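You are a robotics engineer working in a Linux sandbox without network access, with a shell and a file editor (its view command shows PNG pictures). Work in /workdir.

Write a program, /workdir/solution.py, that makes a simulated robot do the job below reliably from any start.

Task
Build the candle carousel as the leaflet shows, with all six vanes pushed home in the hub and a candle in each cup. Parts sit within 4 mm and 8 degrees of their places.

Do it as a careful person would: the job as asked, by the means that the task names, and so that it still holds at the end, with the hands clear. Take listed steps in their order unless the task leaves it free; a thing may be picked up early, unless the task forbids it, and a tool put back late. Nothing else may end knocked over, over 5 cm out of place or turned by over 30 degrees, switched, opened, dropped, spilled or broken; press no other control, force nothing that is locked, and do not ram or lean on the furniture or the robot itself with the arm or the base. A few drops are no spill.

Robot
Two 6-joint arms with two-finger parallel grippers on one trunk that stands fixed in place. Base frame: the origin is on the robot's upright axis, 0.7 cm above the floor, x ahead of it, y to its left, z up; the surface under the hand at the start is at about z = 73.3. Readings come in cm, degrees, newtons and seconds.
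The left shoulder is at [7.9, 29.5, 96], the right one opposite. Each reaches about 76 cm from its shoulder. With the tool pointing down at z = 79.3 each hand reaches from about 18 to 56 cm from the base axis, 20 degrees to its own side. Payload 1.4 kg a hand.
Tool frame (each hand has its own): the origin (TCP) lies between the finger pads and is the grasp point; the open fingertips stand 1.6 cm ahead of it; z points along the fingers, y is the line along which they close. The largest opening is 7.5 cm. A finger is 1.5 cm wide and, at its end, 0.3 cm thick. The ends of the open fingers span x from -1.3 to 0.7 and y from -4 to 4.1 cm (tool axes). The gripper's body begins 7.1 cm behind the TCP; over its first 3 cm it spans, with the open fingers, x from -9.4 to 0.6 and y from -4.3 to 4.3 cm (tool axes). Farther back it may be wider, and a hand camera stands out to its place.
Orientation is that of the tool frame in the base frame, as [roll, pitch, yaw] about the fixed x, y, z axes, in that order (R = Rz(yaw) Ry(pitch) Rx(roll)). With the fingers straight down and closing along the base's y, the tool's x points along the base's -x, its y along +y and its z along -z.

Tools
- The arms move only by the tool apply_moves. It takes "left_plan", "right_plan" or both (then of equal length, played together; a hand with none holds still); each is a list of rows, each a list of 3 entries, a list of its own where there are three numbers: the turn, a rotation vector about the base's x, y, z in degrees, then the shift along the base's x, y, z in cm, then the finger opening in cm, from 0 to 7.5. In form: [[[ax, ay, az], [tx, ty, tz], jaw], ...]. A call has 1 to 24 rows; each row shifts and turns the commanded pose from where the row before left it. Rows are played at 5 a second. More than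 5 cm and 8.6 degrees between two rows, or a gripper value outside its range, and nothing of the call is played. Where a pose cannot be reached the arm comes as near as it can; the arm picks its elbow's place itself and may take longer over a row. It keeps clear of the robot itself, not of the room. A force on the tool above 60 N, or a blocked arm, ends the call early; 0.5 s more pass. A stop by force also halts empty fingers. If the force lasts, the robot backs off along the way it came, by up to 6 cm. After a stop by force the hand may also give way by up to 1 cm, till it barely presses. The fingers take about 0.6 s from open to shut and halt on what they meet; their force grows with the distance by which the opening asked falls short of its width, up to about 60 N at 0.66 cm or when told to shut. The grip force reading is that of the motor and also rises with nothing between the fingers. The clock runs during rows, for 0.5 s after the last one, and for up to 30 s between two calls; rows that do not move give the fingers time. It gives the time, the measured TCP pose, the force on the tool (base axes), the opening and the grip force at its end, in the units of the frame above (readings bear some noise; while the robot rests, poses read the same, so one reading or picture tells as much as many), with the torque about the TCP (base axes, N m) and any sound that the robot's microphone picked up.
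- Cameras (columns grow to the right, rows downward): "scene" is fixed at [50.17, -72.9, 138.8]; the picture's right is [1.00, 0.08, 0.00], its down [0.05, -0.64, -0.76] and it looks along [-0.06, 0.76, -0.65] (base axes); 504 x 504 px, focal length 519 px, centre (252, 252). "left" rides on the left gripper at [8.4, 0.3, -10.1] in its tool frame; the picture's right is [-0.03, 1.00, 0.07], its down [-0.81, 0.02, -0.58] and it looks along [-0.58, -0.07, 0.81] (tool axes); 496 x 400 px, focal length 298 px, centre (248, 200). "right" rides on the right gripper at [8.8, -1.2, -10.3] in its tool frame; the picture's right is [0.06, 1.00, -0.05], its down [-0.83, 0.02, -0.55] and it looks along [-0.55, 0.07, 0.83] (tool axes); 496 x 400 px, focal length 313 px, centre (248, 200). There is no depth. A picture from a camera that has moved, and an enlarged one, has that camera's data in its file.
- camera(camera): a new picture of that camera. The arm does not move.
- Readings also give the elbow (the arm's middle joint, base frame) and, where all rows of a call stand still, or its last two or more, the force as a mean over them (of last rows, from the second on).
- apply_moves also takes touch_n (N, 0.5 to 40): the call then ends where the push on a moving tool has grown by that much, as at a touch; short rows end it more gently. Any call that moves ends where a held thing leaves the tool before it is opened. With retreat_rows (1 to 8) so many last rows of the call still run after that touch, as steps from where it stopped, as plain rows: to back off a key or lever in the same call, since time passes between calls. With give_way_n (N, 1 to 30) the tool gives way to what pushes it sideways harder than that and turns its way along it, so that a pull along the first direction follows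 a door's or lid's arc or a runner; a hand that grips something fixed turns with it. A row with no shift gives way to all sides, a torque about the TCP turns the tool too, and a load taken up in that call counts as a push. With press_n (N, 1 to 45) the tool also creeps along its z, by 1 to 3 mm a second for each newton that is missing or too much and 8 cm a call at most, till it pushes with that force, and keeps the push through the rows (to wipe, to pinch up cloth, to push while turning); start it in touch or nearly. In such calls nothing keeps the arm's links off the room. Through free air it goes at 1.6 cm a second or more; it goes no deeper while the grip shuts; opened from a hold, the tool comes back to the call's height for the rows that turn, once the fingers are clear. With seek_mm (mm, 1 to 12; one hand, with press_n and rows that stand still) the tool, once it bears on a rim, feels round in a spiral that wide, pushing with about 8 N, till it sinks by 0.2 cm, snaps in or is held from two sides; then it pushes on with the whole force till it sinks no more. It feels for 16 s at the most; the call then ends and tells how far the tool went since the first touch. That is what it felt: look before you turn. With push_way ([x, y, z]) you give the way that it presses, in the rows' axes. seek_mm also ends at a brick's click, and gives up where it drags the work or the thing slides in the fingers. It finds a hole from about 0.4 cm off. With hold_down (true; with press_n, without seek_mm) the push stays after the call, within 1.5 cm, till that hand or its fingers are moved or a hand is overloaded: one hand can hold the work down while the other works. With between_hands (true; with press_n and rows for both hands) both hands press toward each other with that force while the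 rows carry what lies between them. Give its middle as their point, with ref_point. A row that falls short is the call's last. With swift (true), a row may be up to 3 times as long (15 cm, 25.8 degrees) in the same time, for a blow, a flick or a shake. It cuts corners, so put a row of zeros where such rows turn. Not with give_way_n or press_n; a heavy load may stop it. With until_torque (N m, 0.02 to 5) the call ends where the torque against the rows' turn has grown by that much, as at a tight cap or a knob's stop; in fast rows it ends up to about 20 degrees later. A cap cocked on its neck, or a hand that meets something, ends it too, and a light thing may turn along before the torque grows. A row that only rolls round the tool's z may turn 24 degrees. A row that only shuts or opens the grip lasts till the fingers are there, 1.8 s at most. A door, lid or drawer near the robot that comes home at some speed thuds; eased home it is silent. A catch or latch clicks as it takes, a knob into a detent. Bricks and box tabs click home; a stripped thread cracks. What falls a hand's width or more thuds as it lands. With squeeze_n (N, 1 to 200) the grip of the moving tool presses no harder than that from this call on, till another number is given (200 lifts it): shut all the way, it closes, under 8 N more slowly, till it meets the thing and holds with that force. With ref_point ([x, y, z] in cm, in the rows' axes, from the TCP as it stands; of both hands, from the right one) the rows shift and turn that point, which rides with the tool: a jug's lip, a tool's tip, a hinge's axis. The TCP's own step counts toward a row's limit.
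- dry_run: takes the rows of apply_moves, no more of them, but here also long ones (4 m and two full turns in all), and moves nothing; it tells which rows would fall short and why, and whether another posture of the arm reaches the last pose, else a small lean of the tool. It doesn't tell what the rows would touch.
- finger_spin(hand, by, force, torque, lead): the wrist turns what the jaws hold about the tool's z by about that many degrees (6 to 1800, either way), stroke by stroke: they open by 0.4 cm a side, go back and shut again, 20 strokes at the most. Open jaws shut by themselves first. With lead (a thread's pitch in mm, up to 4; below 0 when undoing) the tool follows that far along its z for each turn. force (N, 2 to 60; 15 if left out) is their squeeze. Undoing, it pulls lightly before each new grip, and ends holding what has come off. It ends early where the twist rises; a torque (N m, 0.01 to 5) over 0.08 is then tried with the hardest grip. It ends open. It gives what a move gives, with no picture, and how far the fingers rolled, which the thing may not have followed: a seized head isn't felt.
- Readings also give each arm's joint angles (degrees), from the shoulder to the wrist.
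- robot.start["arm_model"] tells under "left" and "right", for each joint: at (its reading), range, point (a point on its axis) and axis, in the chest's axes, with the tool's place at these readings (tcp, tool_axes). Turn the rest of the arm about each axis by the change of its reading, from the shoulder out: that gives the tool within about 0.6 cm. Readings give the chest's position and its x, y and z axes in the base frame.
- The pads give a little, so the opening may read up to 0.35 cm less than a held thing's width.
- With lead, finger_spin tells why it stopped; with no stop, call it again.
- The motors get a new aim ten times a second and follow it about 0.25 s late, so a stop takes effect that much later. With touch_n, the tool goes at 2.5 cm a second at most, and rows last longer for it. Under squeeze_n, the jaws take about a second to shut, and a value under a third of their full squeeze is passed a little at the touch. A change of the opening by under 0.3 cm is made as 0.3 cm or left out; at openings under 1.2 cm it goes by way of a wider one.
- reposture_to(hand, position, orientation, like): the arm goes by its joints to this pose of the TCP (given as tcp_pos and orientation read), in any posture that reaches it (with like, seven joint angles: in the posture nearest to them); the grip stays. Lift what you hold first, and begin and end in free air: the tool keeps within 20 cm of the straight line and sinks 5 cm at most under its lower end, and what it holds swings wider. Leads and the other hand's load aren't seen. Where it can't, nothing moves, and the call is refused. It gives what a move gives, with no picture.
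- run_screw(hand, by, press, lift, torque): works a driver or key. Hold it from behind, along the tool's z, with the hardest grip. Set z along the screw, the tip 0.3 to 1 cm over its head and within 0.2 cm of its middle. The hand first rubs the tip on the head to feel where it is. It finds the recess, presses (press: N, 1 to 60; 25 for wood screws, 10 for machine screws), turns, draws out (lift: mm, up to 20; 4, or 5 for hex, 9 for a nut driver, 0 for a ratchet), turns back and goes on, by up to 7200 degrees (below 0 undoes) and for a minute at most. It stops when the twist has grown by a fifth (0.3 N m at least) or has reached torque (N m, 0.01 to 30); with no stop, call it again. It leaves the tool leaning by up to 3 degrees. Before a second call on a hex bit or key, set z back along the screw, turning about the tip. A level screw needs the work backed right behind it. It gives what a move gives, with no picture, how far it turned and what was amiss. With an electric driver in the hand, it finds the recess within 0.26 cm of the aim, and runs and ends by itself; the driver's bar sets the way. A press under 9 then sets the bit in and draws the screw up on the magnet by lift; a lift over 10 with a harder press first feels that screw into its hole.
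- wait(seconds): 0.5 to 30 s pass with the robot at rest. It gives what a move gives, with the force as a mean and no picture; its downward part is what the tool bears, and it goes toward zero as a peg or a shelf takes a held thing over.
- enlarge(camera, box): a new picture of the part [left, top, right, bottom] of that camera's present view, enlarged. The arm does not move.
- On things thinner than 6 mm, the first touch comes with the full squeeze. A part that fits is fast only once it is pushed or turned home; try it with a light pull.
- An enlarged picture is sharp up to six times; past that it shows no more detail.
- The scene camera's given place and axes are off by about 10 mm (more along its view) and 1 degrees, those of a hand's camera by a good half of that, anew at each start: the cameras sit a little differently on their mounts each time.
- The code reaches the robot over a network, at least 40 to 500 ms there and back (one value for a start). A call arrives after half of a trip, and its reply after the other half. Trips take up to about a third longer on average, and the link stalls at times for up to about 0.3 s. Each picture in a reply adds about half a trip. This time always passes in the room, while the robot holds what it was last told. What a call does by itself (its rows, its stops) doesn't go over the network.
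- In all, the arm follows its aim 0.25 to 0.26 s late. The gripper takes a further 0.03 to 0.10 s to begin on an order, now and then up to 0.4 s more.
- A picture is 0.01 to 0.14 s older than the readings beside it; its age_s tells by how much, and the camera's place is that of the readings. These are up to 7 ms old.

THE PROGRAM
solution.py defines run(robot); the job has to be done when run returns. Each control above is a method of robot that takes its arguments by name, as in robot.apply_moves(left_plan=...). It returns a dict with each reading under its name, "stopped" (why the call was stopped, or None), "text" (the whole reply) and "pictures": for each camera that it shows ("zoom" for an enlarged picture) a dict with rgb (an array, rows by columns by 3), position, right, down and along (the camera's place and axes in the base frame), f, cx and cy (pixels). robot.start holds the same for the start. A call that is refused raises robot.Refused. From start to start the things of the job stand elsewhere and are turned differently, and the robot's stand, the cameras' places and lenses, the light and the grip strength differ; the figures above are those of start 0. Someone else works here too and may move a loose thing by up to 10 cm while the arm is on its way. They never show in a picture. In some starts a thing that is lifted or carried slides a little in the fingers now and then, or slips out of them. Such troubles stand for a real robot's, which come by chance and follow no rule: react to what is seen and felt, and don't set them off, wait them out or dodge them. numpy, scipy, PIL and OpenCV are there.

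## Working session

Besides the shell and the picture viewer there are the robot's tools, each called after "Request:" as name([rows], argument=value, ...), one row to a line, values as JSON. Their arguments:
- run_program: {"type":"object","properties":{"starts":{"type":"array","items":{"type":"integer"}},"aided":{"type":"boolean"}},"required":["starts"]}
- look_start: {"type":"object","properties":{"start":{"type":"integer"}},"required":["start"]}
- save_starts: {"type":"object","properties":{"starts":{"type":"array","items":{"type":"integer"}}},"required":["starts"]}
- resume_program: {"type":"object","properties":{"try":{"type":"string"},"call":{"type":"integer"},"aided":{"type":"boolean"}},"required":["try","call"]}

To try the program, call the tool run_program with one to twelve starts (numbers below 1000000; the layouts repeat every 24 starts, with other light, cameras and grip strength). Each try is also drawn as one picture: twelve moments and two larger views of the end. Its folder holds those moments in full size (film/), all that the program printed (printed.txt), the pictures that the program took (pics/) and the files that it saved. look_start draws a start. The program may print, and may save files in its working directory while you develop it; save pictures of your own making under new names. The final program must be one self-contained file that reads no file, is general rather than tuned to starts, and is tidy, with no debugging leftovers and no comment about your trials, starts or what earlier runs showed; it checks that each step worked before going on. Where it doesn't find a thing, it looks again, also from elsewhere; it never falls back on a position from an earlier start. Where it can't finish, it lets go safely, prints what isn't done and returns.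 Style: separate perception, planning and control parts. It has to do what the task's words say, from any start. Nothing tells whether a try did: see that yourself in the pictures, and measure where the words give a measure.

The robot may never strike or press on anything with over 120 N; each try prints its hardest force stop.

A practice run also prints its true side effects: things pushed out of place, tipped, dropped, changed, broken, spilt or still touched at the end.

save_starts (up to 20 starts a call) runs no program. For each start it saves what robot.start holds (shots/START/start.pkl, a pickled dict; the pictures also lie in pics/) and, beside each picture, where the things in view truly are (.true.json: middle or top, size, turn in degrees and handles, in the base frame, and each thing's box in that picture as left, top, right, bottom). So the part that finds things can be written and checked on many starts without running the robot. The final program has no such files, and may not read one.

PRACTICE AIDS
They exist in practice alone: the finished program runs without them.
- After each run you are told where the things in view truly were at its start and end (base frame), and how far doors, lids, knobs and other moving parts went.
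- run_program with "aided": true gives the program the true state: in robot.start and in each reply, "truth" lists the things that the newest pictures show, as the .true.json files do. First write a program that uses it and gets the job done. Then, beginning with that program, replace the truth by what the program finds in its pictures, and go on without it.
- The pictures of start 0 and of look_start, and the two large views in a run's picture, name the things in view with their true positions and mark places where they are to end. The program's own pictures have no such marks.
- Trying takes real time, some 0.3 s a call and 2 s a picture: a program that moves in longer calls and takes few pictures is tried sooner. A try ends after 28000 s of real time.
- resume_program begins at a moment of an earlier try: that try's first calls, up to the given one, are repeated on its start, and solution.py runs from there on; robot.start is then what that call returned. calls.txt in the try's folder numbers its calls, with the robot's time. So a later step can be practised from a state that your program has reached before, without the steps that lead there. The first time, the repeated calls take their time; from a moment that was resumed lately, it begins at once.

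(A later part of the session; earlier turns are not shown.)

```bash
cd /workdir; cat src/g_world.py src/h_eyes.py
```

```text
class Arm:
    """What is known of one arm: its readings, its frames and the room that it takes up."""

    SIGNS = {"left": (-1, 1, 1, 1, 1, -1), "right": (1, 1, 1, 1, -1, 1)}
    PLAY = np.array([0.15, 0.09, 0.03, 0, 0, 0])
    SAG = (0.1, 0.1, 0.1, 0.25, 0.25, 0.25)

    def __init__(self, side, start, belief):
        self.side, self.belief = side, belief
        self.kinematics = Kinematics(start["arm_model"][side], np.array(start["chest position"]))
        self.q, self.opening = self._joints(start), start[f"{side}_grip_width"]
        stand = belief.add(Frame("stand", None, pose()), (0.7, 0.7, 0.7, 0.2, 0.2, 0))
        self.linkage = belief.add(Linkage(stand, self.kinematics, self.q), (1, 2, 2, 3, 2, 3))
        self.tool = belief.add(Frame("tool", self.linkage, pose()), self.SAG)
        told = Rotation.from_euler("xyz", start[f"{side}_orientation"], degrees=True).as_matrix()
        mount = inverse(pose(told, start[f"{side}_tcp_pos"])) @ camera_pose(start["pictures"][side])
        self.camera = belief.add(Frame(side, self.tool, mount), (0.7, 0.7, 0.7, 0.5, 0.5, 0.5))

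    def _joints(self, reply):
        angles = np.array(reply[f"{self.side}_joint angles"])[[0, 1, 3, 4, 5, 6]]
        return (angles - (0, 0, 0, 0, 90, 0)) * self.SIGNS[self.side]

    def read(self, reply):
        q = self._joints(reply)
        self.belief.fade(self.tool, pose(), self.SAG, np.exp(-0.03 - length(q - self.q) / 50))
        self.q, self.opening = q, reply[f"{self.side}_grip_width"]
        self.linkage.q = np.clip(self.linkage.q, q - self.PLAY, q + self.PLAY)
        self.linkage.correct(0)

    def tool_at(self, q):
        """Where the tool truly is at the given readings."""
        link = self.linkage
        return link.parent.pose @ self.kinematics.forward(q + link.offsets) @ self.tool.local

    def joints_for(self, tool):
        """The readings at which the tool truly has the given pose."""
        link = self.linkage
        ideal = inverse(link.parent.pose) @ tool @ inverse(self.tool.local)
        return self.kinematics.solve(ideal) - link.offsets

    def room(self, q):
        """Degrees left before a joint's limit or the stretched elbow."""
        room = self.kinematics.room(q)
        return np.minimum(room.min(-1), (room[..., 2] - 8) / 2)

    def bearing(self, point):
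        return heading(point - self.kinematics.shoulder)

    def balls(self, q, opening):
        """Centres and radii of balls that stand for the hand, the camera and the links."""
        eye = self.camera.local[:3, 3]
        stalk = [(*at, 1.0) for at in spaced((0, 0, -11), eye, 2)]
        hand = np.vstack([hand_balls(round(opening, 1)), (*eye + (0.6, 0, -0.8), 1.8), *stalk])
        joints = self.kinematics.chain(q + self.linkage.offsets)[:4]
        links = [a + (b - a) * share for a, b, count in zip(joints, joints[1:], (7, 7, 3))
                 for share in np.arange(count) / count]
        centres = [apply(self.tool_at(q), hand[:, :3]),
                   apply(self.linkage.parent.pose, np.stack(links, -2))]
        return np.concatenate(centres, -2), np.r_[hand[:, 3], np.full(len(links), 4.5)]

    def guard(self, q):
        """Centres and radii of the zones that the robot itself keeps free of the other arm."""
        _, elbow, pitch, wrist, tool = self.kinematics.chain(q)
        motor = wrist + 6.5 * np.cross(unit(wrist - pitch), level(q[..., 0] + 90))
        hand = apply(tool, [self.camera.local[:3, 3], (-4.4, 0, -10)])
        links = np.stack([elbow, (elbow + pitch) / 2, pitch, wrist, motor], -2)
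        return np.concatenate([links, hand], -2), np.array([7, 7, 7.8, 5, 4.5, 2.5, 4.5])


class World:
    """The arms, the fixed camera, the board and the parts whose places are known."""

    def __init__(self, start):
        self.belief = Belief()
        self.arms = [Arm(side, start, self.belief) for side in ("left", "right")]
        self.overview = self.belief.add(
            Frame("scene", None, camera_pose(start["pictures"]["scene"])), (1.3, 1.3, 1.8, 1, 1, 1))
        self.board = self.base = None
        self.parts = []

    @property
    def scale(self):
        return self.belief.scale

    def other(self, arm):
        return self.arms[arm is self.arms[0]]

    def of_kind(self, kind):
        return [part for part in self.parts if part.kind == kind]

    def loose(self, kind=None):
        """The parts that lie about."""
        return [part for part in self.parts
                if part.parent is self.board and part is not self.base and kind in (None, part.kind)]

    def forget(self, part):
        self.parts.remove(part)
        self.belief.remove(part)

    def held_by(self, arm):
        return next((part for part in self.parts if part.parent is arm.tool), None)

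    def points(self, part, points):
        """Points of the unit-sized model, in the room."""
        return apply(part.pose, self.scale * np.asarray(points))

    def middle(self, part):
        return self.points(part, SHAPES[part.kind].middle)


def turns(yaws, *tilts):
    return [rot(yaw * Z) @ rot(tilt) for yaw in yaws for tilt in tilts or [0 * Z]]


@dataclass
class Looks:
    """How to search for a kind of part: a point of it, its paint there, and how it may lie."""
    count: int
    least: float
    anchor: tuple
    paint: int
    usual: list
    fallen: list


LOOKS = {
    "base": Looks(1, 0.6, (0, 0, PLATE_TOP), PLAIN, turns(range(-180, 0, 6)), []),
    "turntable": Looks(1, 0.6, (0, -2.8, 1.5), WHITE, turns(range(0, 360, 25)),
                       turns(range(0, 360, 8), 104 * X, -104 * X)),
    "post": Looks(2, 0.6, (0, 0, 8), RED, turns([0]), turns(range(0, 180, 5), 90 * Y)),
    "hub": Looks(1, 0.7, (1.7, 0, 1.8), RED, turns(range(0, 360, 50)),
                 turns(range(0, 360, 15), -90 * Y, -133 * Y)),
    "bridge": Looks(1, 0.7, (3, 0, 0.6), GREEN, turns(np.arange(0, 360, 8)),
                    turns(np.arange(0, 360, 8), 90 * X)),
    "vane": Looks(6, 0.66, (8, 0, 0), WOOD, turns(range(0, 360, 8), -5 * X, -35 * X), []),
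    "candle": Looks(4, 0.88, (0, 0, 2.8), WAX, turns([0]), turns(range(0, 360, 15), 90 * Y)),
}
TABLE_HEIGHT = 73.3  # as told; only the first guess for the cameras
WORK_AREA = block((16, 76), (-58, 66), (TABLE_HEIGHT, TABLE_HEIGHT + 15))
FIT_NOISE = np.diag([0.015, 0.015, 0.05, 0.25, 0.25, 0.15, 0.002])**2


class Eyes:
    """Takes pictures and brings what they show into the world's estimate."""

    def __init__(self, robot, world):
        self.robot, self.world = robot, world
        self.lenses = {name: View(picture) for name, picture in robot.start["pictures"].items()}

    def _enlarged(self, camera, corner, size):
        box = [int(v) for v in (*corner, *(corner + size))]
        return self.robot.enlarge(camera=camera.kind, box=box)["pictures"]["zoom"]

    def _frame(self, camera, points):
        """Corner and size of the part of a camera's picture that holds the points."""
        lens = self.lenses[camera.kind]
        pixels = np.clip(lens.pixels(apply(inverse(camera.pose), points)), 0, lens.size)
        size = 2 * np.round(lens.size / 2 * np.clip((np.ptp(pixels, axis=0) / lens.size).max(),
                                                    1 / 6, 1))
        corner = np.round((pixels.min(0) + pixels.max(0) - size) / 2)
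        return np.clip(corner, 0, lens.size - size), size

    def snap(self, camera, points=None):
        """A picture of all that a camera sees, or enlarged on some points of the room."""
        whole = np.zeros(2), self.lenses[camera.kind].size
        return View(self._enlarged(camera, *(whole if points is None
                                             else self._frame(camera, points))))

    def panorama(self):
        """The fixed camera's view of the work area, joined from four enlarged pictures."""
        camera = self.world.overview
        corner, size = self._frame(camera, WORK_AREA)
        tiles = [[self._enlarged(camera, corner + size / 2 * (column, row), size / 2)
                  for column in range(2)] for row in range(2)]
        rgb = np.vstack([np.hstack([tile["rgb"] for tile in row]) for row in tiles])
        return View({**tiles[0][0], "rgb": rgb})

    def cover(self, camera, target=None):
        """A test of which points before a camera are hidden by anything but the target."""
        world, into_camera = self.world, inverse(camera.pose)
        bodies = [(SHAPES[part.kind], into_camera @ part.pose, world.scale, 0.02)
                  for part in world.parts if part is not target]
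        balls = []
        for arm in world.arms:
            own = camera is arm.camera
            bodies.append((hand_shape(round(arm.opening, 1)), into_camera @ arm.tool.pose, 1,
                           0.1 if own else 0.3))
            centres, radii = arm.balls(arm.q, arm.opening)
            balls += [] if own else list(np.c_[apply(into_camera, centres), radii][radii > 3])
        balls = np.array(balls)

        def behind(points, centres, radii):
            along = np.clip(unit(points) @ centres.T, 0, length(points)[:, None])
            return length(along[..., None] * unit(points)[:, None] - centres) < radii

        def hidden(points):
            covered = behind(points, balls[:, :3], balls[:, 3]).any(1)
            for shape, place, scale, grow in bodies:
                middle = apply(place, [scale * shape.middle])
                near = ~covered & behind(points, middle, scale * shape.radius + grow)[:, 0]
                if near.any():
                    inward = inverse(place)
                    covered[near] = shape.hides(apply(inward, points[near]) / scale,
                                                inward[:3, 3] / scale, grow)
            return covered

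        return hidden

    def _matcher(self, view, camera, part):
        return Matcher(view, SHAPES[part.kind], *self.world.belief.relation(part, camera),
                       self.cover(camera, part))

    def match(self, view, camera, part):
        """True if the view shows the part, False if it should but doesn't, None if it can't."""
        fit = self._matcher(view, camera, part).best()
        if fit is None or fit.support < 25:
            return None
        if fit.merit > 0.5:
            self.world.belief.absorb(part, camera, fit, FIT_NOISE)
        return fit.merit > 0.5

    def look(self, camera, *parts, margin=1.5):
        """Take one picture of the parts and tell for each whether it was seen."""
        shown = [self.world.points(part, self._matcher(self.lenses[camera.kind], camera, part)
                                   .visible(np.zeros(7), 100)[0]) for part in parts]
        if max(map(len, shown)) < 25:
            return [None] * len(parts)
        view = self.snap(camera, np.vstack([points + margin * way for points in shown
                                            for way in (X, -X, Y, -Y, Z, -Z)]))
        return [self.match(view, camera, part) for part in parts]

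    def locate_camera(self, arm, views):
        """Find how the camera sits on the hand, from views of the fingers at several openings."""
        belief, rigid = self.world.belief, np.diag([1, 1, 1, 1, 1, 1, 0])

        def matcher(view, opening):
            relative, _, spread = belief.relation(arm.tool, arm.camera)
            return Matcher(view, hand_shape(opening), relative, 1.0, rigid @ spread @ rigid)

        shifts = block(*[np.arange(-2.7, 2.7, 0.14)] * 3)
        shifts = shifts[length(shifts) < 2.8]
        score = sum(matcher(view.halved, opening).scores(shifts) for view, opening in views)
        belief.fade(arm.camera, arm.camera.local @ shift(*-shifts[score.argmax()]),
                    (0.3, 0.3, 0.3, 0.5, 0.5, 0.5))
        for view, opening in views:
            fit = matcher(view, opening).best()
            if fit and fit.merit > 0.5:
                fit.information, fit.pull = rigid @ fit.information @ rigid, rigid @ fit.pull
                belief.absorb(arm.tool, arm.camera, fit, FIT_NOISE)

    def guesses(self, view, camera, kind, rotations):
        """Poses in the room at which the view roughly shows such a part, the likeliest first."""
        world, looks, shape = self.world, LOOKS[kind], SHAPES[kind]
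        eye, axes, scale = camera.pose[:3, 3], camera.pose[:3, :3], world.scale
        floor = world.board.pose[2, 3] if world.board else TABLE_HEIGHT + BOARD_THICKNESS
        rays = view.rays(view.seeds(looks.paint, 1 + (kind in ("base", "vane")), 5)) @ axes.T
        rays, hidden, found = rays[unit(rays)[:, 2] < -0.3], self.cover(camera), []

        @lru_cache
        def cells(height):
            spots = eye + rays * (height - eye[2]) / rays[:, 2:]
            spots = spots[np.all((spots > WORK_AREA[0]) & (spots < WORK_AREA[-1]), 1)]
            spots = spots[~hidden((spots - eye) @ axes)] if len(spots) else spots
            cell = np.round(spots[:, :2] / (0.3 * (eye[2] - floor))) @ (1, 1000)
            return [spots[cell == key] for key in np.unique(cell)]

        for rotation in rotations:
            anchor = scale * rotation @ looks.anchor
            height = floor + anchor[2] - scale * (shape.corners @ rotation[2]).min()
            for spots in cells(round(height, 1)):
                guess = inverse(camera.pose) @ pose(rotation, spots.mean(0) - anchor)
                score = Matcher(view, shape, guess, scale, np.eye(7)).scores(
                    (spots - spots.mean(0)) @ axes)
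                for _ in range(min(looks.count, 3)):
                    best = score.argmax()
                    found.append((score[best], pose(rotation, spots[best] - anchor)))
                    score[length(spots - spots[best]) < 1.5] = 0
        return [place for score, place in sorted(found, key=lambda f: -f[0]) if score > 0.15]

    def search(self, view, camera, kind, rotations):
        """Fits of parts of a kind anywhere in a view, the best first."""
        world, shape, hidden = self.world, SHAPES[kind], self.cover(camera)
        root = np.zeros((7, 7))
        root[:6, :6] = carry(np.zeros(3), camera.pose[:3, :3].T) * resting_doubt(kind)
        root[6, 6] = np.sqrt(world.belief.spread[0, 0])
        tried, fits = [], []
        for place in self.guesses(view.halved, camera, kind, rotations):
            middle = apply(place, shape.middle)
            if len(tried) < 6 + 4 * LOOKS[kind].count and sum(
                    length(middle - other) < 1.5 for other in tried) < 2:
                tried.append(middle)
                matcher = Matcher(view, shape, inverse(camera.pose) @ place, world.scale,
                                  root @ root.T, hidden)
                fits += filter(None, [matcher.refine(np.zeros(7), (5, 3, 3))])
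        return sorted((f for f in fits if f.merit > LOOKS[kind].least), key=lambda f: -f.merit)

    def discover(self, view, camera, fallen=False):
        """Add to the world those missing parts that a view shows."""
        world = self.world
        for kind, looks in LOOKS.items():
            if len(world.of_kind(kind)) == looks.count or not (world.board or kind == "base"):
                continue
            for fit in self.search(view, camera, kind, looks.usual + fallen * looks.fallen):
                if len(world.of_kind(kind)) < looks.count and self._unexplained(camera, kind, fit):
                    self._enter(kind, camera.pose @ fit.relative)
                    self.match(view, camera, world.parts[-1])

    def _unexplained(self, camera, kind, fit):
        """Whether a fit lies on pixels that no known part accounts for."""
        shape = SHAPES[kind]
        inner = self.world.scale * (shape.middle + 0.8 * (shape.cloud[::3] - shape.middle))
        return self.cover(camera, self.world.base)(2 * apply(fit.relative, inner)).mean() < 0.6

    def _enter(self, kind, place):
        world = self.world
        doubt = resting_doubt(kind)
        if world.board is None:
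            level_place = pose(rot(heading(place[:3, 0]) * Z), place[:3, 3])
            world.board = world.belief.add(Frame("board", None, level_place),
                                           (5, 5, 1.5, 0.1, 0.1, 5))
            doubt = (0.3, 0.3, 0.01, 0.01, 0.01, 1)
        part = Frame(kind, world.board, inverse(world.board.pose) @ place)
        world.parts.append(world.belief.add(part, doubt))
        if kind == "base":
            world.base = part


def resting_doubt(kind):
    """How far the pose of a part that lies about may be from a rough guess."""
    tilt = {"vane": 12, "bridge": 8, "base": 0.1}.get(kind, 2)
    return np.array([0.7, 0.7, 0.7, tilt, tilt, 6])
```

```bash
cd /workdir; cat src/i_plan.py src/j_drive.py
```

```text
# ----------------------------------------------------------------------------------------
# Planning: clearances, routes, viewpoints and grasps.
# ----------------------------------------------------------------------------------------

class Trouble(Exception):
    """A step did not work out."""


class Space:
    """What one arm, with whatever it holds, has to keep clear of.

    `beside` is the other arm's posture, or None if that arm will make way."""

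    def __init__(self, world, arm, opening, beside, without=()):
        self.world, self.arm, self.opening = world, arm, opening
        held, other = world.held_by(arm), world.other(arm)
        clouds = [world.points(part, SHAPES[part.kind].cloud) for part in world.parts
                  if part is not held and part not in without]
        self.guard = None if beside is None else other.guard(beside)
        if beside is not None:
            centres, radii = other.balls(beside, other.opening)
            clouds += [centres + np.outer(radii, way) for way in unit(block(*[(-1, 0, 1)] * 3))]
        self.tree = cKDTree(np.vstack(clouds))
        self.load = np.zeros((0, 3))
        if held and held not in without:
            self.load = apply(held.local, world.scale * thinned(SHAPES[held.kind].cloud, 0.8))

    def clearance(self, q):
        """Three gaps for each posture: to things, to the table's level and to the other arm."""
        world = self.world
        centres, radii = self.arm.balls(q, self.opening)
        centres = np.concatenate([centres, apply(self.arm.tool_at(q), self.load)], -2)
        radii = np.r_[radii, np.zeros(len(self.load))]
        on_board = apply(inverse(world.board.pose), centres)
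        gaps = world.scale * SHAPES["board"].distance(on_board / world.scale) + 0.45 * (radii < 1)
        for which, reach in ((radii < 1.5, 3.5), (radii >= 1.5, 8)):
            gaps[:, which] = np.minimum(gaps[:, which],
                                        self.tree.query(centres[:, which], 1, 0.03, 2, reach)[0])
        things = ((gaps - radii) * np.where(radii < 1.5, 1, 0.7)).min(1)
        apart = np.full(len(q), 9.0)
        if self.guard:
            zones, sizes = self.arm.guard(q)
            apart = (length(zones[:, :, None] - self.guard[0]) - sizes[:, None]
                     - self.guard[1]).min((1, 2))
        return np.minimum(np.c_[things, (on_board[..., 2] - radii).min(1) / 3.5, apart / 2], 2.3)

    def strain(self, tools, least=0.5):
        """A cost for each tool pose: infinite where it is out of reach or touches something."""
        q = self.arm.joints_for(tools)
        room = self.arm.room(q)
        gaps = np.zeros((len(q), 3))
        if np.any(room > 3):
            gaps[room > 3] = self.clearance(q[room > 3])
        gaps = np.minimum(gaps[:, 0], gaps[:, 2] + 0.3)
        cost = (4 * np.maximum(1.3 - gaps, 0)**2 + (np.maximum(14 - room, 0) / 7)**2
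                + (q[:, 4] / 70)**2 + (q[:, 5] / 150)**2)
        return np.where(gaps > least, cost, np.inf)

    def _waypoints(self, start, goal):
        kinematics, nodes = self.arm.kinematics, [start, goal]
        for share, up, back in itertools.product((0, 1, 0.3, 0.7), (0, 3, 7, 12, 19, 27, 36),
                                                 (0, 4, 10, 18, 28)):
            q = start + share * (goal - start)
            nodes.append(kinematics.solve(shift(*up * Z - back * level(q[0])) @ kinematics.forward(q)))
        low, high = kinematics.limits.T
        return np.vstack([nodes[:2], np.clip(nodes[2:], low + (4, 4, 20, 4, 4, 4), high - 4)])

    def route(self, goal, margin=2.0):
        """Postures that lead from the present one to the goal, away from all things."""
        if self.arm.room(goal) < 0:
            raise Trouble(f"the {self.arm.side} arm does not reach")
        nodes = self._waypoints(self.arm.q, goal)
        ends = self.clearance(nodes[:2])

        def passable(q):
            ramp = ends - 0.15 * abs(ends) - 0.25 + 0.1 * travel(q[:, None] - nodes[:2])[..., None]
            return np.all(self.clearance(q) > np.minimum(ramp.min(1), margin), 1)

        usable = passable(nodes) | (np.arange(len(nodes)) < 2)
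        cost = (travel(nodes[:, None] - nodes) + 2) * np.outer(usable, usable)
        checked = set()
        for _ in range(600):
            before = dijkstra(cost, indices=1, return_predecessors=True)[1]
            if before[0] < 0:
                break
            way = [0]
            while way[-1] != 1:
                way.append(before[way[-1]])
            for a, b in set(zip(way, way[1:])) - checked:
                checked.add((a, b))
                if not all(passable(np.linspace(nodes[a], nodes[b], int(cost[a, b] / step) + 3)[1:-1])
                           .all() for step in (6, 1)):
                    cost[[a, b]] *= 1.03
                    cost[:, [a, b]] *= 1.03
                    cost[a, b] = cost[b, a] = 0
            if cost[way[:-1], way[1:]].all():
                return nodes[way[1:]]
        if margin > 0.5:
            return self.route(goal, margin / 2.2)
        raise Trouble(f"the {self.arm.side} arm finds no free way")


def travel(change):
    """Roughly how far the hand moves when the joints change by so much."""
    change = np.asarray(change)
    return length(np.concatenate([change[..., [0, 4, 5]] * (0.8, 0.35, 0.2),
                                  np.cumsum(change[..., 1:4], -1) * 0.45], -1))


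def viewpoint(world, arm, target, aside, elevation, distance):
    """A free posture from which the hand's camera sees the target about as asked."""
    changes = block((0, -15, 15, -35, 35), (0, -10, 10, -22, 22), (0, -5, 5, 11, 18))
    tools = []
    for yaw, down, far in changes + (arm.bearing(target) + aside, elevation, distance):
        sight = pointing(target, yaw, 90 - down)[:3, 2]
        tools.append(pointing(target - far * sight, yaw, 66 - down) @ shift(*-arm.camera.local[:3, 3]))
    space = Space(world, arm, 7.5, world.other(arm).q)
    cost = space.strain(np.array(tools), 2.0) + length(changes / (15, 10, 5))
    if not np.isfinite(cost.min()):
        raise Trouble(f"the {arm.side} camera has no place to look from")
    return arm.joints_for(tools[cost.argmin()])


@dataclass
class Grasp:
    """The tool's pose in a part's frame, the pinched point of the tool, and the width there."""
    local: np.ndarray
    pinch: np.ndarray
    width: float
    cost: float

    @property
    def opening(self):
        return min(self.width + 2.2, 7.5)


# For each kind of part: where it may be pinched, the yaw there, its width, and a cost.
HOLDS = {
    "turntable": [((0, 0, 15), 0, 0.56, 0), ((0, 0, 9), 0, 1.44, 1)],
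    "candle": [((0, 0, 3.3), 0, 1.74, 0)],
    "post": [((0, 0, 13), 0, 1.64, 0), ((0, 0, 8), 0, 1.6, 2)],
    "bridge": [((x, 0, 0.55), 0, 2.49, cost) for x, cost in ((0, 0), (-3.5, 1), (3.5, 2))],
    "hub": [((0, 0, 3.83), 0, 1.56, 0)],
    "vane": [((2.75, 0, 0), 180, 1.06, 0), ((2.75, 0, 0), 0, 1.06, 1)],
}
SYMMETRIES = {kind: np.array([turn(angle * axis) for angle in range(0, 360, step)])
              for kind, axis, step in (("turntable", Z, 12), ("candle", Z, 12), ("post", Z, 12),
                                       ("bridge", Z, 180), ("hub", Z, 12), ("vane", X, 180))}


def grasps(kind, scale):
    depths = {"bridge": (0.2, 0.45, 0.9), "vane": (0.2, 0.45, 0.9), "hub": (0.7,)}.get(kind, (1.2,))
    for (spot, yaw, width, cost), depth, tilt in itertools.product(HOLDS[kind], depths,
                                                                   range(-10, 91, 5)):
        pinch = np.array([0.1 - 0.36 * depth, 0, 1.68 - 0.93 * depth])
        local = pointing(scale * np.array(spot), yaw, tilt) @ shift(*-pinch)
        yield Grasp(local, pinch, scale * width, cost + ((tilt - 20) / 30)**2 + 4 * (1.2 - depth))


@dataclass(eq=False)
class Seat:
    """Where a part belongs, at unit size: its pose on the host, the point of it that goes in
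    first, the way in (in the part's axes) and how deep it goes."""
    name: str
    kind: str
    host: str
    local: np.ndarray
    depth: float
    way: np.ndarray
    part: Frame = None

    def home(self, world):
        host = world.of_kind(self.host)[0]
        return host.pose @ pose(self.local[:3, :3], world.scale * self.local[:3, 3])

    def nearest(self, world, place):
        """Of the equally good poses in the seat, the one turned least from the given pose."""
        homes = self.home(world) @ SYMMETRIES[self.kind]
        home = homes[length(rotvec(inverse(homes) @ place)).argmin()]
        return home @ turn(rotvec(inverse(home) @ place) * Z) if len(homes) > 2 else home


def leaflet():
    """The seats in the order of the leaflet."""
    foot = PLATE_TOP - POST_SHOULDERS[0]
    return [
        Seat("the turntable", "turntable", "base", shift(z=TURNTABLE_REST),
             PIN_TOP - TURNTABLE_REST, -Z),
        *(Seat("a candle", "candle", "base", shift(*cup + CUP_FLOOR * Z), CUP_TOP - CUP_FLOOR, -Z)
          for cup in CUPS[[3, 1, 2, 0]]),
        *(Seat("a post", "post", "base", shift(x, 0, foot), POST_SHOULDERS[0], -Z)
          for x in (POST_SPACING, -POST_SPACING)),
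        Seat("the bridge", "bridge", "base", shift(z=foot + POST_SHOULDERS[1]), 5.5, -Z),
        Seat("the hub", "hub", "turntable", shift(z=SHAFT_TOP - HUB_BORE), HUB_BORE, -Z),
        *(Seat("a vane", "vane", "hub",
               turn(angle * Z) @ shift(HUB_FLAT - TENON, 0, HUB_THICKNESS / 2), TENON, -X)
          for angle in range(0, 360, 60)),
    ]


def plan_transfer(world, arm, part, homes, approach):
    """The cheapest grasp for taking a part to one of some poses: cost, grasp and that pose."""
    best = np.inf, None, None
    symmetries, spaces = SYMMETRIES[part.kind], {}
    homes = (np.array(homes)[:, None] @ symmetries).reshape(-1, 4, 4)
    for grasp in sorted(grasps(part.kind, world.scale), key=lambda g: g.cost):
        if grasp.cost > best[0]:
            break
        if grasp.width not in spaces:
            spaces[grasp.width] = (Space(world, arm, grasp.opening, None),
                                   Space(world, arm, grasp.width + 1.2, None, [part]))
        taking = spaces[grasp.width][0].strain(part.pose @ symmetries @ grasp.local)
        if grasp.cost + taking.min() < best[0]:
            giving = np.maximum(*(spaces[grasp.width][1].strain(start @ homes @ grasp.local)
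                                  for start in (pose(), shift(*approach))))
            cost = grasp.cost + taking.min() + 1.5 * giving.min()
            if cost < best[0]:
                twin = symmetries[taking.argmin()]
                best = (cost, Grasp(twin @ grasp.local, grasp.pinch, grasp.width, cost),
                        homes[giving.argmin()] @ inverse(twin))
    return best


# ----------------------------------------------------------------------------------------
# Control: the joints are springs with friction, so all commands are worked out per joint.
# ----------------------------------------------------------------------------------------

STIFFNESS = np.radians([8000, 8000, 8000, 1000, 1000, 700])  # N cm for each degree
FRICTION = np.array([0.25, 1.15, 0.85, 0.85, 0.6, 0.55])  # degrees by which a joint trails
FINEST = np.array([0.25, 0.25, 0.25, 0.07, 0.07, 0.15])  # the least step worth trying


class Servo:
    """Commands one arm and keeps track of how far its joints trail the command."""

    def __init__(self, robot, world, arm):
        self.robot, self.world, self.arm = robot, world, arm
        self.sent = arm.kinematics.forward(arm.q)
        self.jaw = 7.5
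        self.lead = np.array([-FRICTION, FRICTION])  # going down, going up

    @property
    def slack(self):
        """The lead at which the joints push neither way."""
        return self.lead.mean(0)

    def lead_for(self, direction):
        return self.slack + direction * (self.lead[1] - self.lead[0]) / 2

    def rows(self, commands):
        low, high = self.arm.kinematics.limits.T
        rows = []
        for q in np.clip(commands, low + (0.5, 0.5, 8, 0.5, 0.5, 0.5), high - 0.5):
            step = gap(self.sent, self.arm.kinematics.forward(q))
            step /= max(1, length(step[:3]) / 4.9, length(step[3:]) / 8.5)
            self.sent = nudge(self.sent, step)
            rows.append([step[3:].tolist(), step[:3].tolist(), float(self.jaw)])
        return rows

    def play(self, commands, partner=None, **options):
        """Send joint commands; `partner` is the other servo with as many commands of its own."""
        plans = [(self, commands)] + [partner] * bool(partner)
        for first in range(0, len(commands), 24):
            rows = {f"{servo.arm.side}_plan": servo.rows(plan[first:first + 24])
                    for servo, plan in plans}
            reply = self.robot.apply_moves(**rows, **options)
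            for arm in self.world.arms:
                arm.read(reply)
            if reply["stopped"] or "out of reach" in reply["text"]:
                for servo, _ in plans:
                    servo.sent = servo.arm.kinematics.forward(servo.arm.q + servo.slack)
                raise Trouble(f"the {self.arm.side} arm was stopped on its way")

    def grip(self, opening, **options):
        self.jaw = opening
        self.play([self.arm.q + self.slack] * 4, **options)

    def glide(self, postures, pace=3.0):
        """Move through free air by way of the postures, at most `pace` cm in a row."""
        path = [self.arm.q]
        for q in postures:
            change = q - path[-1]
            count = max(travel(change) / pace, length([change[1:4].sum(), *change[[0, 4, 5]]]) / 6)
            share = (1 - np.cos(np.linspace(0, np.pi, int(1.4 * count) + 2)[1:])) / 2
            path += list(path[-1] + np.outer(share, change))
        path = np.array(path + path[-1:] * 2)
        trailing, commands = path[0], []
        for q in path[1:]:
            trailing = np.clip(trailing, q - 0.1, q + 0.1)
            commands.append(q + self.lead_for((q - trailing) / 0.1))
        self.play(commands + [path[-1] + self.slack])
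        for joint in np.flatnonzero(np.abs(change) > 1.2):
            self.lead[int(change[joint] > 0), joint] += 0.3 * np.clip((q - self.arm.q)[joint], -2, 2)

    def straight(self, tool, pace=1.0):
        """Move the tool to a nearby pose."""
        self.glide([self.arm.joints_for(tool)], pace)

    def jacobian(self, point):
        return self.arm.kinematics.jacobian(self.arm.q + self.arm.linkage.offsets, point)

    def steer(self, goal, point, weights, tries=10):
        """Tap the joints along until the weighted error of a point of the tool is under one."""
        boost = np.ones(6)
        for _ in range(tries):
            error = weights @ gap(self.arm.tool.pose @ shift(*point), goal @ shift(*point))
            if length(error) < 1:
                return True
            slopes, used = weights @ self.jacobian(point), np.ones(6)
            for _ in range(3):
                a = slopes * used
                change = np.linalg.solve(a.T @ a + np.diag((4 * FINEST)**2), a.T @ error)
                used = np.abs(change) > FINEST
            if not used.any():
                return True
            before, way = self.arm.q, np.sign(change) * used
            tap = before + 1.5 * change * used + self.lead_for(1.15 * boost * way)
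            self.play([tap, tap, before + change * used + self.slack])
            share = (self.arm.q - before)[used] / change[used]
            boost[used] *= 1 + 0.15 * np.clip(1 - share, -1.5, 1)
        return False

    def pushing(self, tool, point, force, shake=0.0, rows=8):
        """Commands that aim at a pose and bear on it with a force, shaking the joints to overcome friction."""
        load = self.jacobian(point)[:3].T @ force * 180 / np.pi / STIFFNESS
        start = self.arm.kinematics.solve(self.sent)
        end = self.arm.joints_for(tool) + load + self.slack
        k = np.arange(1, rows + 1)[:, None]
        wobble = np.sin(np.radians(90 * k + np.array([45, 45, 225, 135, 45, 135]))) * 2**0.5
        ramp = np.minimum(k / (0.6 * rows), 1)
        return [*(start + (end - start) * ramp + shake * FRICTION * wobble), end]

    def push(self, *how, **more):
        self.play(self.pushing(*how, **more))
```

```bash
cd /workdir; cat src/k_job.py tools/dev.py tools/mk.sh tools/mock.py tools/common.py tools/sub.py; cat /tmp/exp.py
```

```text
# ----------------------------------------------------------------------------------------
# The job.
# ----------------------------------------------------------------------------------------

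class Job:
    def __init__(self, robot):
        self.world = World(robot.start)
        self.belief = self.world.belief
        self.eyes = Eyes(robot, self.world)
        self.servos = {arm: Servo(robot, self.world, arm) for arm in self.world.arms}
        self.seats = leaflet()

    def go(self, arm, q, opening=None):
        servo = self.servos[arm]
        route = Space(self.world, arm, max(opening or 0, arm.opening), self.world.other(arm).q).route(q)
        servo.jaw = opening or servo.jaw
        servo.glide(route)

    def parked(self, arm):
        side = np.sign(arm.kinematics.shoulder[1])
        return arm.kinematics.solve(pointing((26, 55 * side, 106), 50 * side, 25))

    def wake(self):
        """Raise and park the arms, and find how the cameras sit on the hands."""
        for arm, servo in self.servos.items():
            parked = self.parked(arm)
            views = []
            for q, opening in (([arm.q[0], *parked[1:]], 2), ((parked + [arm.q[0], *parked[1:]]) / 2, 4.5),
                               (parked, 7.5)):
                servo.jaw = opening
                servo.glide([np.array(q)])
                views.append((self.eyes.snap(arm.camera), arm.opening))
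            self.eyes.locate_camera(arm, views)

    def survey(self):
        world = self.world
        self.eyes.discover(self.eyes.panorama(), world.overview)
        self.eyes.look(world.overview, world.base)
        for arm in world.arms:
            for aside, elevation, distance in ((0, 50, 48), (30, 60, 38), (-30, 60, 38), (0, 65, 28)):
                self.go(arm, viewpoint(world, arm, world.middle(world.base), aside, elevation, distance))
                view = self.eyes.snap(arm.camera)
                for part in world.parts:
                    self.eyes.match(view, arm.camera, part)
            self.watch(arm, world.middle(world.base))

    def watch(self, arm, point):
        side = np.sign(arm.kinematics.shoulder[1])
        self.go(arm, viewpoint(self.world, arm, point, -35 * side, 30, 42), 7.5)

    def take(self, arm, part, grasp):
        world, servo = self.world, self.servos[arm]
        self.go(arm, arm.joints_for(shift(z=5) @ part.pose @ grasp.local), grasp.opening)
        self.belief.loosen(part, (0.3, 0.3, 0.05, 0.5, 0.5, 3))
        for height in (1.5, 0):
            if not self.eyes.look(arm.camera, part)[0]:
                raise Trouble(f"the {part.kind} is not where it was")
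            goal = shift(z=height) @ part.pose @ grasp.local
            servo.straight(goal)
        servo.steer(goal, grasp.pinch, np.diag([6, 6, 6, 0.3, 0.3, 0.3]))
        self.eyes.look(arm.camera, part)
        servo.steer(part.pose @ grasp.local, grasp.pinch, np.diag([6, 6, 6, 0.3, 0.3, 0.3]))
        servo.grip(0, squeeze_n=40)
        if not -0.5 < arm.opening - grasp.width < 0.3:
            raise Trouble(f"the fingers did not close on the {part.kind}")
        self.belief.attach(part, arm.tool)
        self.belief.loosen(part, (0.1, 0.2, 0.1, 3, 2, 3), grasp.pinch)
        servo.straight(shift(z=3.5) @ arm.tool.pose)
        if not self.eyes.look(arm.camera, part)[0]:
            raise Trouble(f"the {part.kind} is not in the hand")

    def observe(self, arm, *parts):
        for camera in (arm.camera, self.world.other(arm).camera):
            self.eyes.look(camera, *parts, margin=0.7)

    def jostled(self, part, grasp, amount=1.0):
        self.belief.loosen(part, amount * np.array((0.2, 0.03, 0.2, 1, 2, 1)), grasp.pinch)
        self.belief.loosen(self.world.base, amount * np.array((0.2, 0.2, 0, 0, 0, 1)))

    def enter(self, arm, part, grasp, mouth, way, guides, twist=0.2):
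        """Bring the held part's origin to the pose `mouth()` and a little way through it."""
        servo = self.servos[arm]

        def goal(back):
            return shift(*-back * way) @ mouth() @ inverse(part.local)

        def short():
            return (mouth() - part.pose)[:3, 3] @ way

        turning = 0.2 * np.eye(3) + twist * np.outer(way, way)
        for _ in range(4):
            servo.straight(goal(0.8))
            servo.steer(goal(0.7), part.local[:3, 3], np.diag([3, 3, 3, 1, 1, 0.5]))
            for back in (0.25, -0.4):
                self.observe(arm, *guides, part)
                arcs = servo.jacobian(part.local[:3, 3])[:3].T
                joint = np.abs(unit(arcs[:3]) @ way).argmax()
                across = np.eye(3) - np.outer(arcs[joint], way) / (arcs[joint] @ way)
                servo.steer(goal(0), part.local[:3, 3], block_diag(18 * across, turning))
                step = max(short() - back, 0) / (arcs[joint] @ way)
                servo.glide([arm.q + step * np.eye(6)[joint]], 0.4)
                self.report(f"at {back}", part, mouth())
            if short() > -0.25:
                servo.push(goal(-0.4), part.local[:3, 3], 1.5 * way, 1.5)
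                self.jostled(part, grasp)
                self.observe(arm, *guides, part)
                self.report("shaken", part, mouth())
            if short() < -0.25:
                return
        raise Trouble(f"the {part.kind} does not go in")

    def insert(self, arm, part, grasp, seat, home):
        world, servo = self.world, self.servos[arm]
        host = world.of_kind(seat.host)[0]
        way, depth = home[:3, :3] @ seat.way, world.scale * seat.depth

        def place(back=0.0):
            return shift(*-back * way) @ seat.nearest(world, home)

        def left():
            return (seat.home(world) - part.pose)[:3, 3] @ way

        def on_shaft():
            return pose(place()[:3, :3], world.points(world.of_kind("turntable")[0], SHAFT_TOP * Z))

        def on_posts():
            a, b = (world.points(post, POST_TOP * Z) for post in world.of_kind("post"))
            return pose(rot(wrap(heading(b - a) - heading(place()[:3, 0]), 180) * Z) @ place()[:3, :3],
                        (a + b) / 2)

        mouths = [(lambda: place(depth), [host], 0)]
        if part.kind == "bridge":
            mouths = [(on_shaft, world.of_kind("turntable") + world.of_kind("post"), 0.5),
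                      (on_posts, world.of_kind("post"), 2)]
        self.go(arm, arm.joints_for(shift(*-1.5 * way) @ mouths[0][0]() @ inverse(part.local)))
        self.jostled(part, grasp, 0.5)
        self.observe(arm, *mouths[0][1], part)
        for mouth, guides, twist in mouths:
            self.enter(arm, part, grasp, mouth, way, guides, twist)
        for force in (2, 5):
            servo.push(place() @ inverse(part.local), part.local[:3, 3], force * way, 1.5)
            self.report(f"pushed {force}", part, place())
            self.jostled(part, grasp)
            self.observe(arm, host, part)
            self.report("seen", part, place())
        servo.push(arm.tool.pose, grasp.pinch, 0 * way, rows=3)
        self.belief.attach(part, host)
        servo.grip(grasp.width + 1.4)
        servo.straight(shift(z=5) @ arm.tool.pose, 1.5)
        self.belief.loosen(part, (0.1, 0.1, 0.3, 1, 1, 3))
        self.belief.loosen(world.base, (0.1, 0.1, 0, 0, 0, 0.5))
        self.observe(arm, host, part)
        self.report("released", part, place())
        seat.part = part

    def report(self, what, part, seat):
        pass

    def fit(self, seat):
        world = self.world
        loose = [p for p in world.of_kind(seat.kind) if all(p is not s.part for s in self.seats)]
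        plans = [(*plan_transfer(world, arm, part, [seat.home(world)], (seat.depth + 1) * Z), arm, part)
                 for part in loose for arm in world.arms]
        cost, grasp, home, arm, part = min(plans, key=lambda plan: plan[0])
        if grasp is None:
            raise Trouble(f"no way to grasp {seat.name}")
        self.watch(world.other(arm), home[:3, 3])
        self.take(arm, part, grasp)
        self.insert(arm, part, grasp, seat, home)


# dev harness: exec'd after the sources inside module 'sol'
import pickle, time, os, sys, traceback
np.set_printoptions(precision=2,suppress=True,linewidth=220)
exec(open('/workdir/tools/draw.py').read())
LOG=open('log.txt','w',buffering=1); T0=time.time(); os.makedirs('o',exist_ok=True); os.makedirs('ck',exist_ok=True)
class G: n=0; truth=None; last=None; view=None; job=None; wait=0; saved=0; width={}; mock=None
def log(*a): print('%d %ds'%(G.n,time.time()-T0),*a,file=LOG)
class Proxy:
    def __init__(s,r): s.__dict__['r']=r
    def __reduce__(s): return (getproxy,())
    def __getattr__(s,k):
        v=getattr(s.r,k)
        if k in('start','Refused'): return v
        def f(**kw):
            t=time.time(); r=v(**kw); G.n+=1; G.wait+=time.time()-t
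            if r.get('truth'): G.truth=r['truth']
            if k=='apply_moves':
                G.last=r
                extra=[l for l in r['text'].split('\n') if l and not l.startswith(('time','left_','right_','chest','left joints','right joints'))]
                if extra or r['stopped']: log('  TEXT',r['stopped'],extra)
            return r
        return f
def getproxy(): return G.proxy
def hook(cls,name):
    def deco(f):
        old=getattr(cls,name) if isinstance(cls,type) else cls[name]
        new=lambda *a,**k: f(old,*a,**k)
        setattr(cls,name,new) if isinstance(cls,type) else cls.__setitem__(name,new)
    return deco
def flush():
    if G.view: cv2.imwrite('o/%04d_%s.jpg'%tuple(G.view[:2]),G.view[3],[1,88]); G.view=None
@hook(Matcher,'best')
def _(old,s,*a,**k):
    G.fit=old(s,*a,**k); G.prior=s.relative; return G.fit
@hook(Eyes,'match')
def _(old,s,view,cam,part,*a,**k):
    r=old(s,view,cam,part,*a,**k); f=G.fit
    if not G.view or G.view[2] is not view: flush(); G.view=[G.n,cam.kind,view,np.ascontiguousarray(view.rgb[:,:,::-1])]
    draw(s,view,cam,[part],(0,255,0) if r else (255,0,255),G.view[3])
    if f: log('    see',cam.kind,part.kind,r,'q%.2f n%d s%.0f'%(f.quality,f.support,f.surprise),gap(G.prior,f.relative))
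    return r
@hook(Eyes,'discover')
def _(old,s,view,cam,*a,**k):
    pickle.dump((s.world,dict(rgb=view.rgb,f=view.f,cx=view.centre[0]+.5,cy=view.centre[1]+.5),cam,a,k),open('ck/disc%04d.pkl'%G.n,'wb'))
    r=old(s,view,cam,*a,**k); log('discover',cam.kind,len(s.world.parts),'missing',[k for k in LOOKS for _ in range(LOOKS[k].count-len(s.world.of_kind(k)))]); return r
@hook(Eyes,'locate_camera')
def _(old,s,arm,views):
    m=arm.camera.local; r=old(s,arm,views); log('mount',arm.side,gap(m,arm.camera.local),'q%.2f'%G.fit.quality); return r
@hook(Servo,'steer')
def _(old,s,goal,point,w,*a,**k):
    e=lambda: gap(s.arm.tool.pose@shift(*point),goal@shift(*point)); e0=e(); n=G.n; r=old(s,goal,point,w,*a,**k)
    log('   steer',G.n-n,r,'%.1f->%.1f'%(length(w@e0),length(w@e())),e()); return r
@hook(Servo,'glide')
def _(old,s,qs,*a,**k):
    r=old(s,qs,*a,**k); log('   glide',s.arm.side,len(qs),s.arm.tool.pose[:3,3],'q',s.arm.q.round(),'err',qs[-1]-s.arm.q); return r
@hook(Servo,'grip')
def _(old,s,o,**k):
    r=old(s,o,**k); log('   grip',round(o,2),s.arm.opening,G.last[s.arm.side+'_grasp_force']); return r
@hook(Job,'take')
def _(old,s,arm,part,g,*a,**k):
    G.width[arm]=g.width; T=part.pose@g.local; log(' TAKE',arm.side,part.kind,s.world.middle(part),'cost %.1f'%g.cost,'tilt %.0f'%angle_between(T[:3,2],-Z),'yaw %.0f'%(heading(T[:3,1])-90),g.pinch); return old(s,arm,part,g,*a,**k)
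def report(s,what,part,h):
    log('  *',part.kind,what,gap(h,part.pose),'base',s.world.base.local[:2,3],'F',G.last['left_ft_force'],G.last['right_ft_force'])
Job.report=report
def checkpoint(job,tag,extra=None):
    for e in job.eyes.lenses.values(): e.__dict__.pop('halved',None)
    lenses=job.eyes.lenses; job.eyes.lenses={k:dict(rgb=v.rgb,f=v.f,cx=v.centre[0]+.5,cy=v.centre[1]+.5) for k,v in lenses.items()}
    pickle.dump((job,extra),open('ck/%04d.pkl'%G.n,'wb')); job.eyes.lenses=lenses; log('CHECKPOINT',tag,'scale %.4f'%job.world.scale)
def truth_check(job):
    out=[]
    for p in job.world.parts:
        c=[np.array(x['centre'])-job.world.middle(p) for x in G.truth or [] if kind_of(x['name'])==p.kind]
        if c: out.append('%s%s'%(p.kind[:2],min(c,key=length).round(1)))
    log('truth-est',' '.join(out))
def begin(robot,resume=None):
    G.proxy=Proxy(robot)
    if resume:
        G.job,extra=pickle.load(open('/workdir/runs/%s/ck/%04d.pkl'%resume,'rb')); G.n=resume[1]
        G.job.eyes.lenses={k:View(v) for k,v in G.job.eyes.lenses.items()}; G.extra=extra
        G.last={'left_ft_force':0,'right_ft_force':0}
    else: G.job=Job(G.proxy)
    return G.job
def devrun(robot):
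    try: experiment(robot)
    except Exception: log(traceback.format_exc()); print(traceback.format_exc()[-300:])
    flush(); log('END cpu %.0f wait %.0f'%(time.process_time(),G.wait))
#!/bin/bash
# usage: mk.sh watchdog_seconds experiment.py  -> dev solution.py
cd /workdir; mkdir -p build; f=build/sol_$(date +%H%M%S).py
cat src/*.py tools/dev.py $2 > $f; python -m py_compile $f || exit 1
(echo "WATCH=$1"; cat tools/watchdog.py; cat <<F
import os,sys,types
os.environ['OMP_NUM_THREADS']=os.environ['OPENBLAS_NUM_THREADS']='1'
m=types.ModuleType('sol'); sys.modules['sol']=m
exec(compile(open('/workdir/$f').read(),'/workdir/$f','exec'),m.__dict__)
run=m.devrun
F
) > solution.py
cp $f build/last.py
# offline smoke test: perfect kinematic robot, perception always "sees" the estimate. usage: mock.py build/sol.py
import sys,types,os,numpy as np
os.makedirs('/tmp/mock',exist_ok=True); os.chdir('/tmp/mock')
m=types.ModuleType('sol'); sys.modules['sol']=m; f=sys.argv[1]
exec(compile(open(f).read(),f,'exec'),m.__dict__)
class Mock:
    class Refused(Exception): pass
    rows=0; pics=0; T={}
    def dry_run(s,**k): return {'text':'every row is in reach'}
    def camera(s,**k): return {'truth':[{'name':'x'}]}
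    def apply_moves(s,**k):
        j=m.G.job; r={'text':'','stopped':None}; Mock.rows+=len(k.get('left_plan') or k['right_plan'])+4
        for a in j.world.arms:
            q,o=a.q,a.opening; sv=j.servos[a]
            if a.side+'_plan' in k:
                T=s.T.get(a.side,a.kinematics.forward(a.q+sv.slack))
                c=a.kinematics.solve(sv.sent)-sv.slack; q=c; o=k[a.side+'_plan'][-1][2]
                if o==0: o=m.G.width.get(a,1)
            r[a.side+'_joint angles']=np.insert(q*a.SIGNS[a.side]+(0,0,0,0,90,0),2,0); r[a.side+'_grip_width']=o; r[a.side+'_ft_force']=[0,0,0]; r[a.side+'_grasp_force']=0
        return r
def snap(*a,**k): Mock.pics+=1; return 1
m.Eyes.snap=snap; m.Eyes.match=lambda *a,**k: True; m.Eyes.discover=lambda *a,**k: None; m.Eyes.panorama=snap
m.G.mock=Mock; m.devrun(Mock()); print('rows',Mock.rows,'pics',Mock.pics)
import glob,sys,pickle,json,time
for _f in sorted(glob.glob('/workdir/src/*.py')): exec(compile(open(_f).read(),_f,'exec'))
sys.path.insert(0,'/workdir/tools'); from mont import mont
np.set_printoptions(precision=2,suppress=True,linewidth=200)
exec(open('/workdir/tools/draw.py').read())

import types
_m=types.ModuleType('sol'); _m.__dict__.update(globals()); _m.getproxy=lambda: None; sys.modules['sol']=_m
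def load(run,call=None):
    f='/workdir/runs/%s/ck/%04d.pkl'%(run,call) if call is not None else sorted(glob.glob('/workdir/runs/%s/ck/0*.pkl'%run))[0]
    j=pickle.load(open(f,'rb'))[0]; j.eyes.lenses={k:View(v) for k,v in j.eyes.lenses.items()}; return j
def sub(p,a,b,n=1):
    p='/workdir/'+p; s=open(p).read(); assert a in s,(p,a); open(p,'w').write(s.replace(a,b) if n==0 else s.replace(a,b,n))
def cut(p,a,b,new):
    """replace from marker a up to (not including) marker b (None = end)"""
    p='/workdir/'+p; s=open(p).read(); i=s.index(a); k=len(s) if b is None else s.index(b,i); open(p,'w').write(s[:i]+new+s[k:])
def experiment(robot):
    j=begin(robot); w=j.world; L,R=w.arms; sl,sr=j.servos[L],j.servos[R]
    def test(name,TL,TR,way,step=2.5):
        # the right gripper holds the left one's shut fingers; then both push along way
        sl.jaw=0; sr.jaw=5
        sl.glide([L.joints_for(TL)]); sr.glide([R.joints_for(TR@shift(z=-6))]); sr.glide([R.joints_for(TR)]); sr.grip(0)
        a,b=L.tool.pose,R.tool.pose; log(name)
        for f in np.arange(15,56,step):
            cl,cr=sl.pushing(a,np.zeros(3),f*way,0,3),sr.pushing(b,np.zeros(3),-f*way,0,3)
            if f==15: cl,cr=sl.pushing(a,np.zeros(3),f*way,0,8),sr.pushing(b,np.zeros(3),-f*way,0,8)
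            stop=False; q0=L.q,R.q
            try: sl.play(cl,(sr,cr))
            except Trouble: stop=True
            o=[]
            for arm,c,q in ((L,cl,q0[0]),(R,cr,q0[1])):
                q=q if stop else arm.q; d=gap(arm.kinematics.forward(q),arm.kinematics.forward(c[-1])); o+=[(c[-1]-q).round(),'%.1fcm %.0fdeg F%.0f'%(length(d[:3]),length(d[3:]),length(G.last[arm.side+'_ft_force']))]
            if stop or f%5==0: log(f,*o,gap(a,L.tool.pose)[:3].round(1),gap(b,R.tool.pose)[:3].round(1))
            if stop: break
        sl.play(sl.pushing(a,np.zeros(3),0*way),(sr,sr.pushing(b,np.zeros(3),0*way))); sr.grip(5); sr.glide([R.joints_for(TR@shift(z=-8))])
    c=np.array([44,0,110.])
    test('facing',pointing(c,-75,88)@turn(-63*Z)@shift(z=0.5),pointing(c,75,80)@shift(z=0.5),level(-75))
    test('pulling',pointing(c,-75,88)@turn(-63*Z)@shift(z=0.5),pointing(c,75,80)@shift(z=0.5),-level(-75))
    test('across',pointing(c,-75,88)@turn(-63*Z)@shift(z=0.5),pointing(c,75,80)@shift(z=0.5),-level(-30))
```

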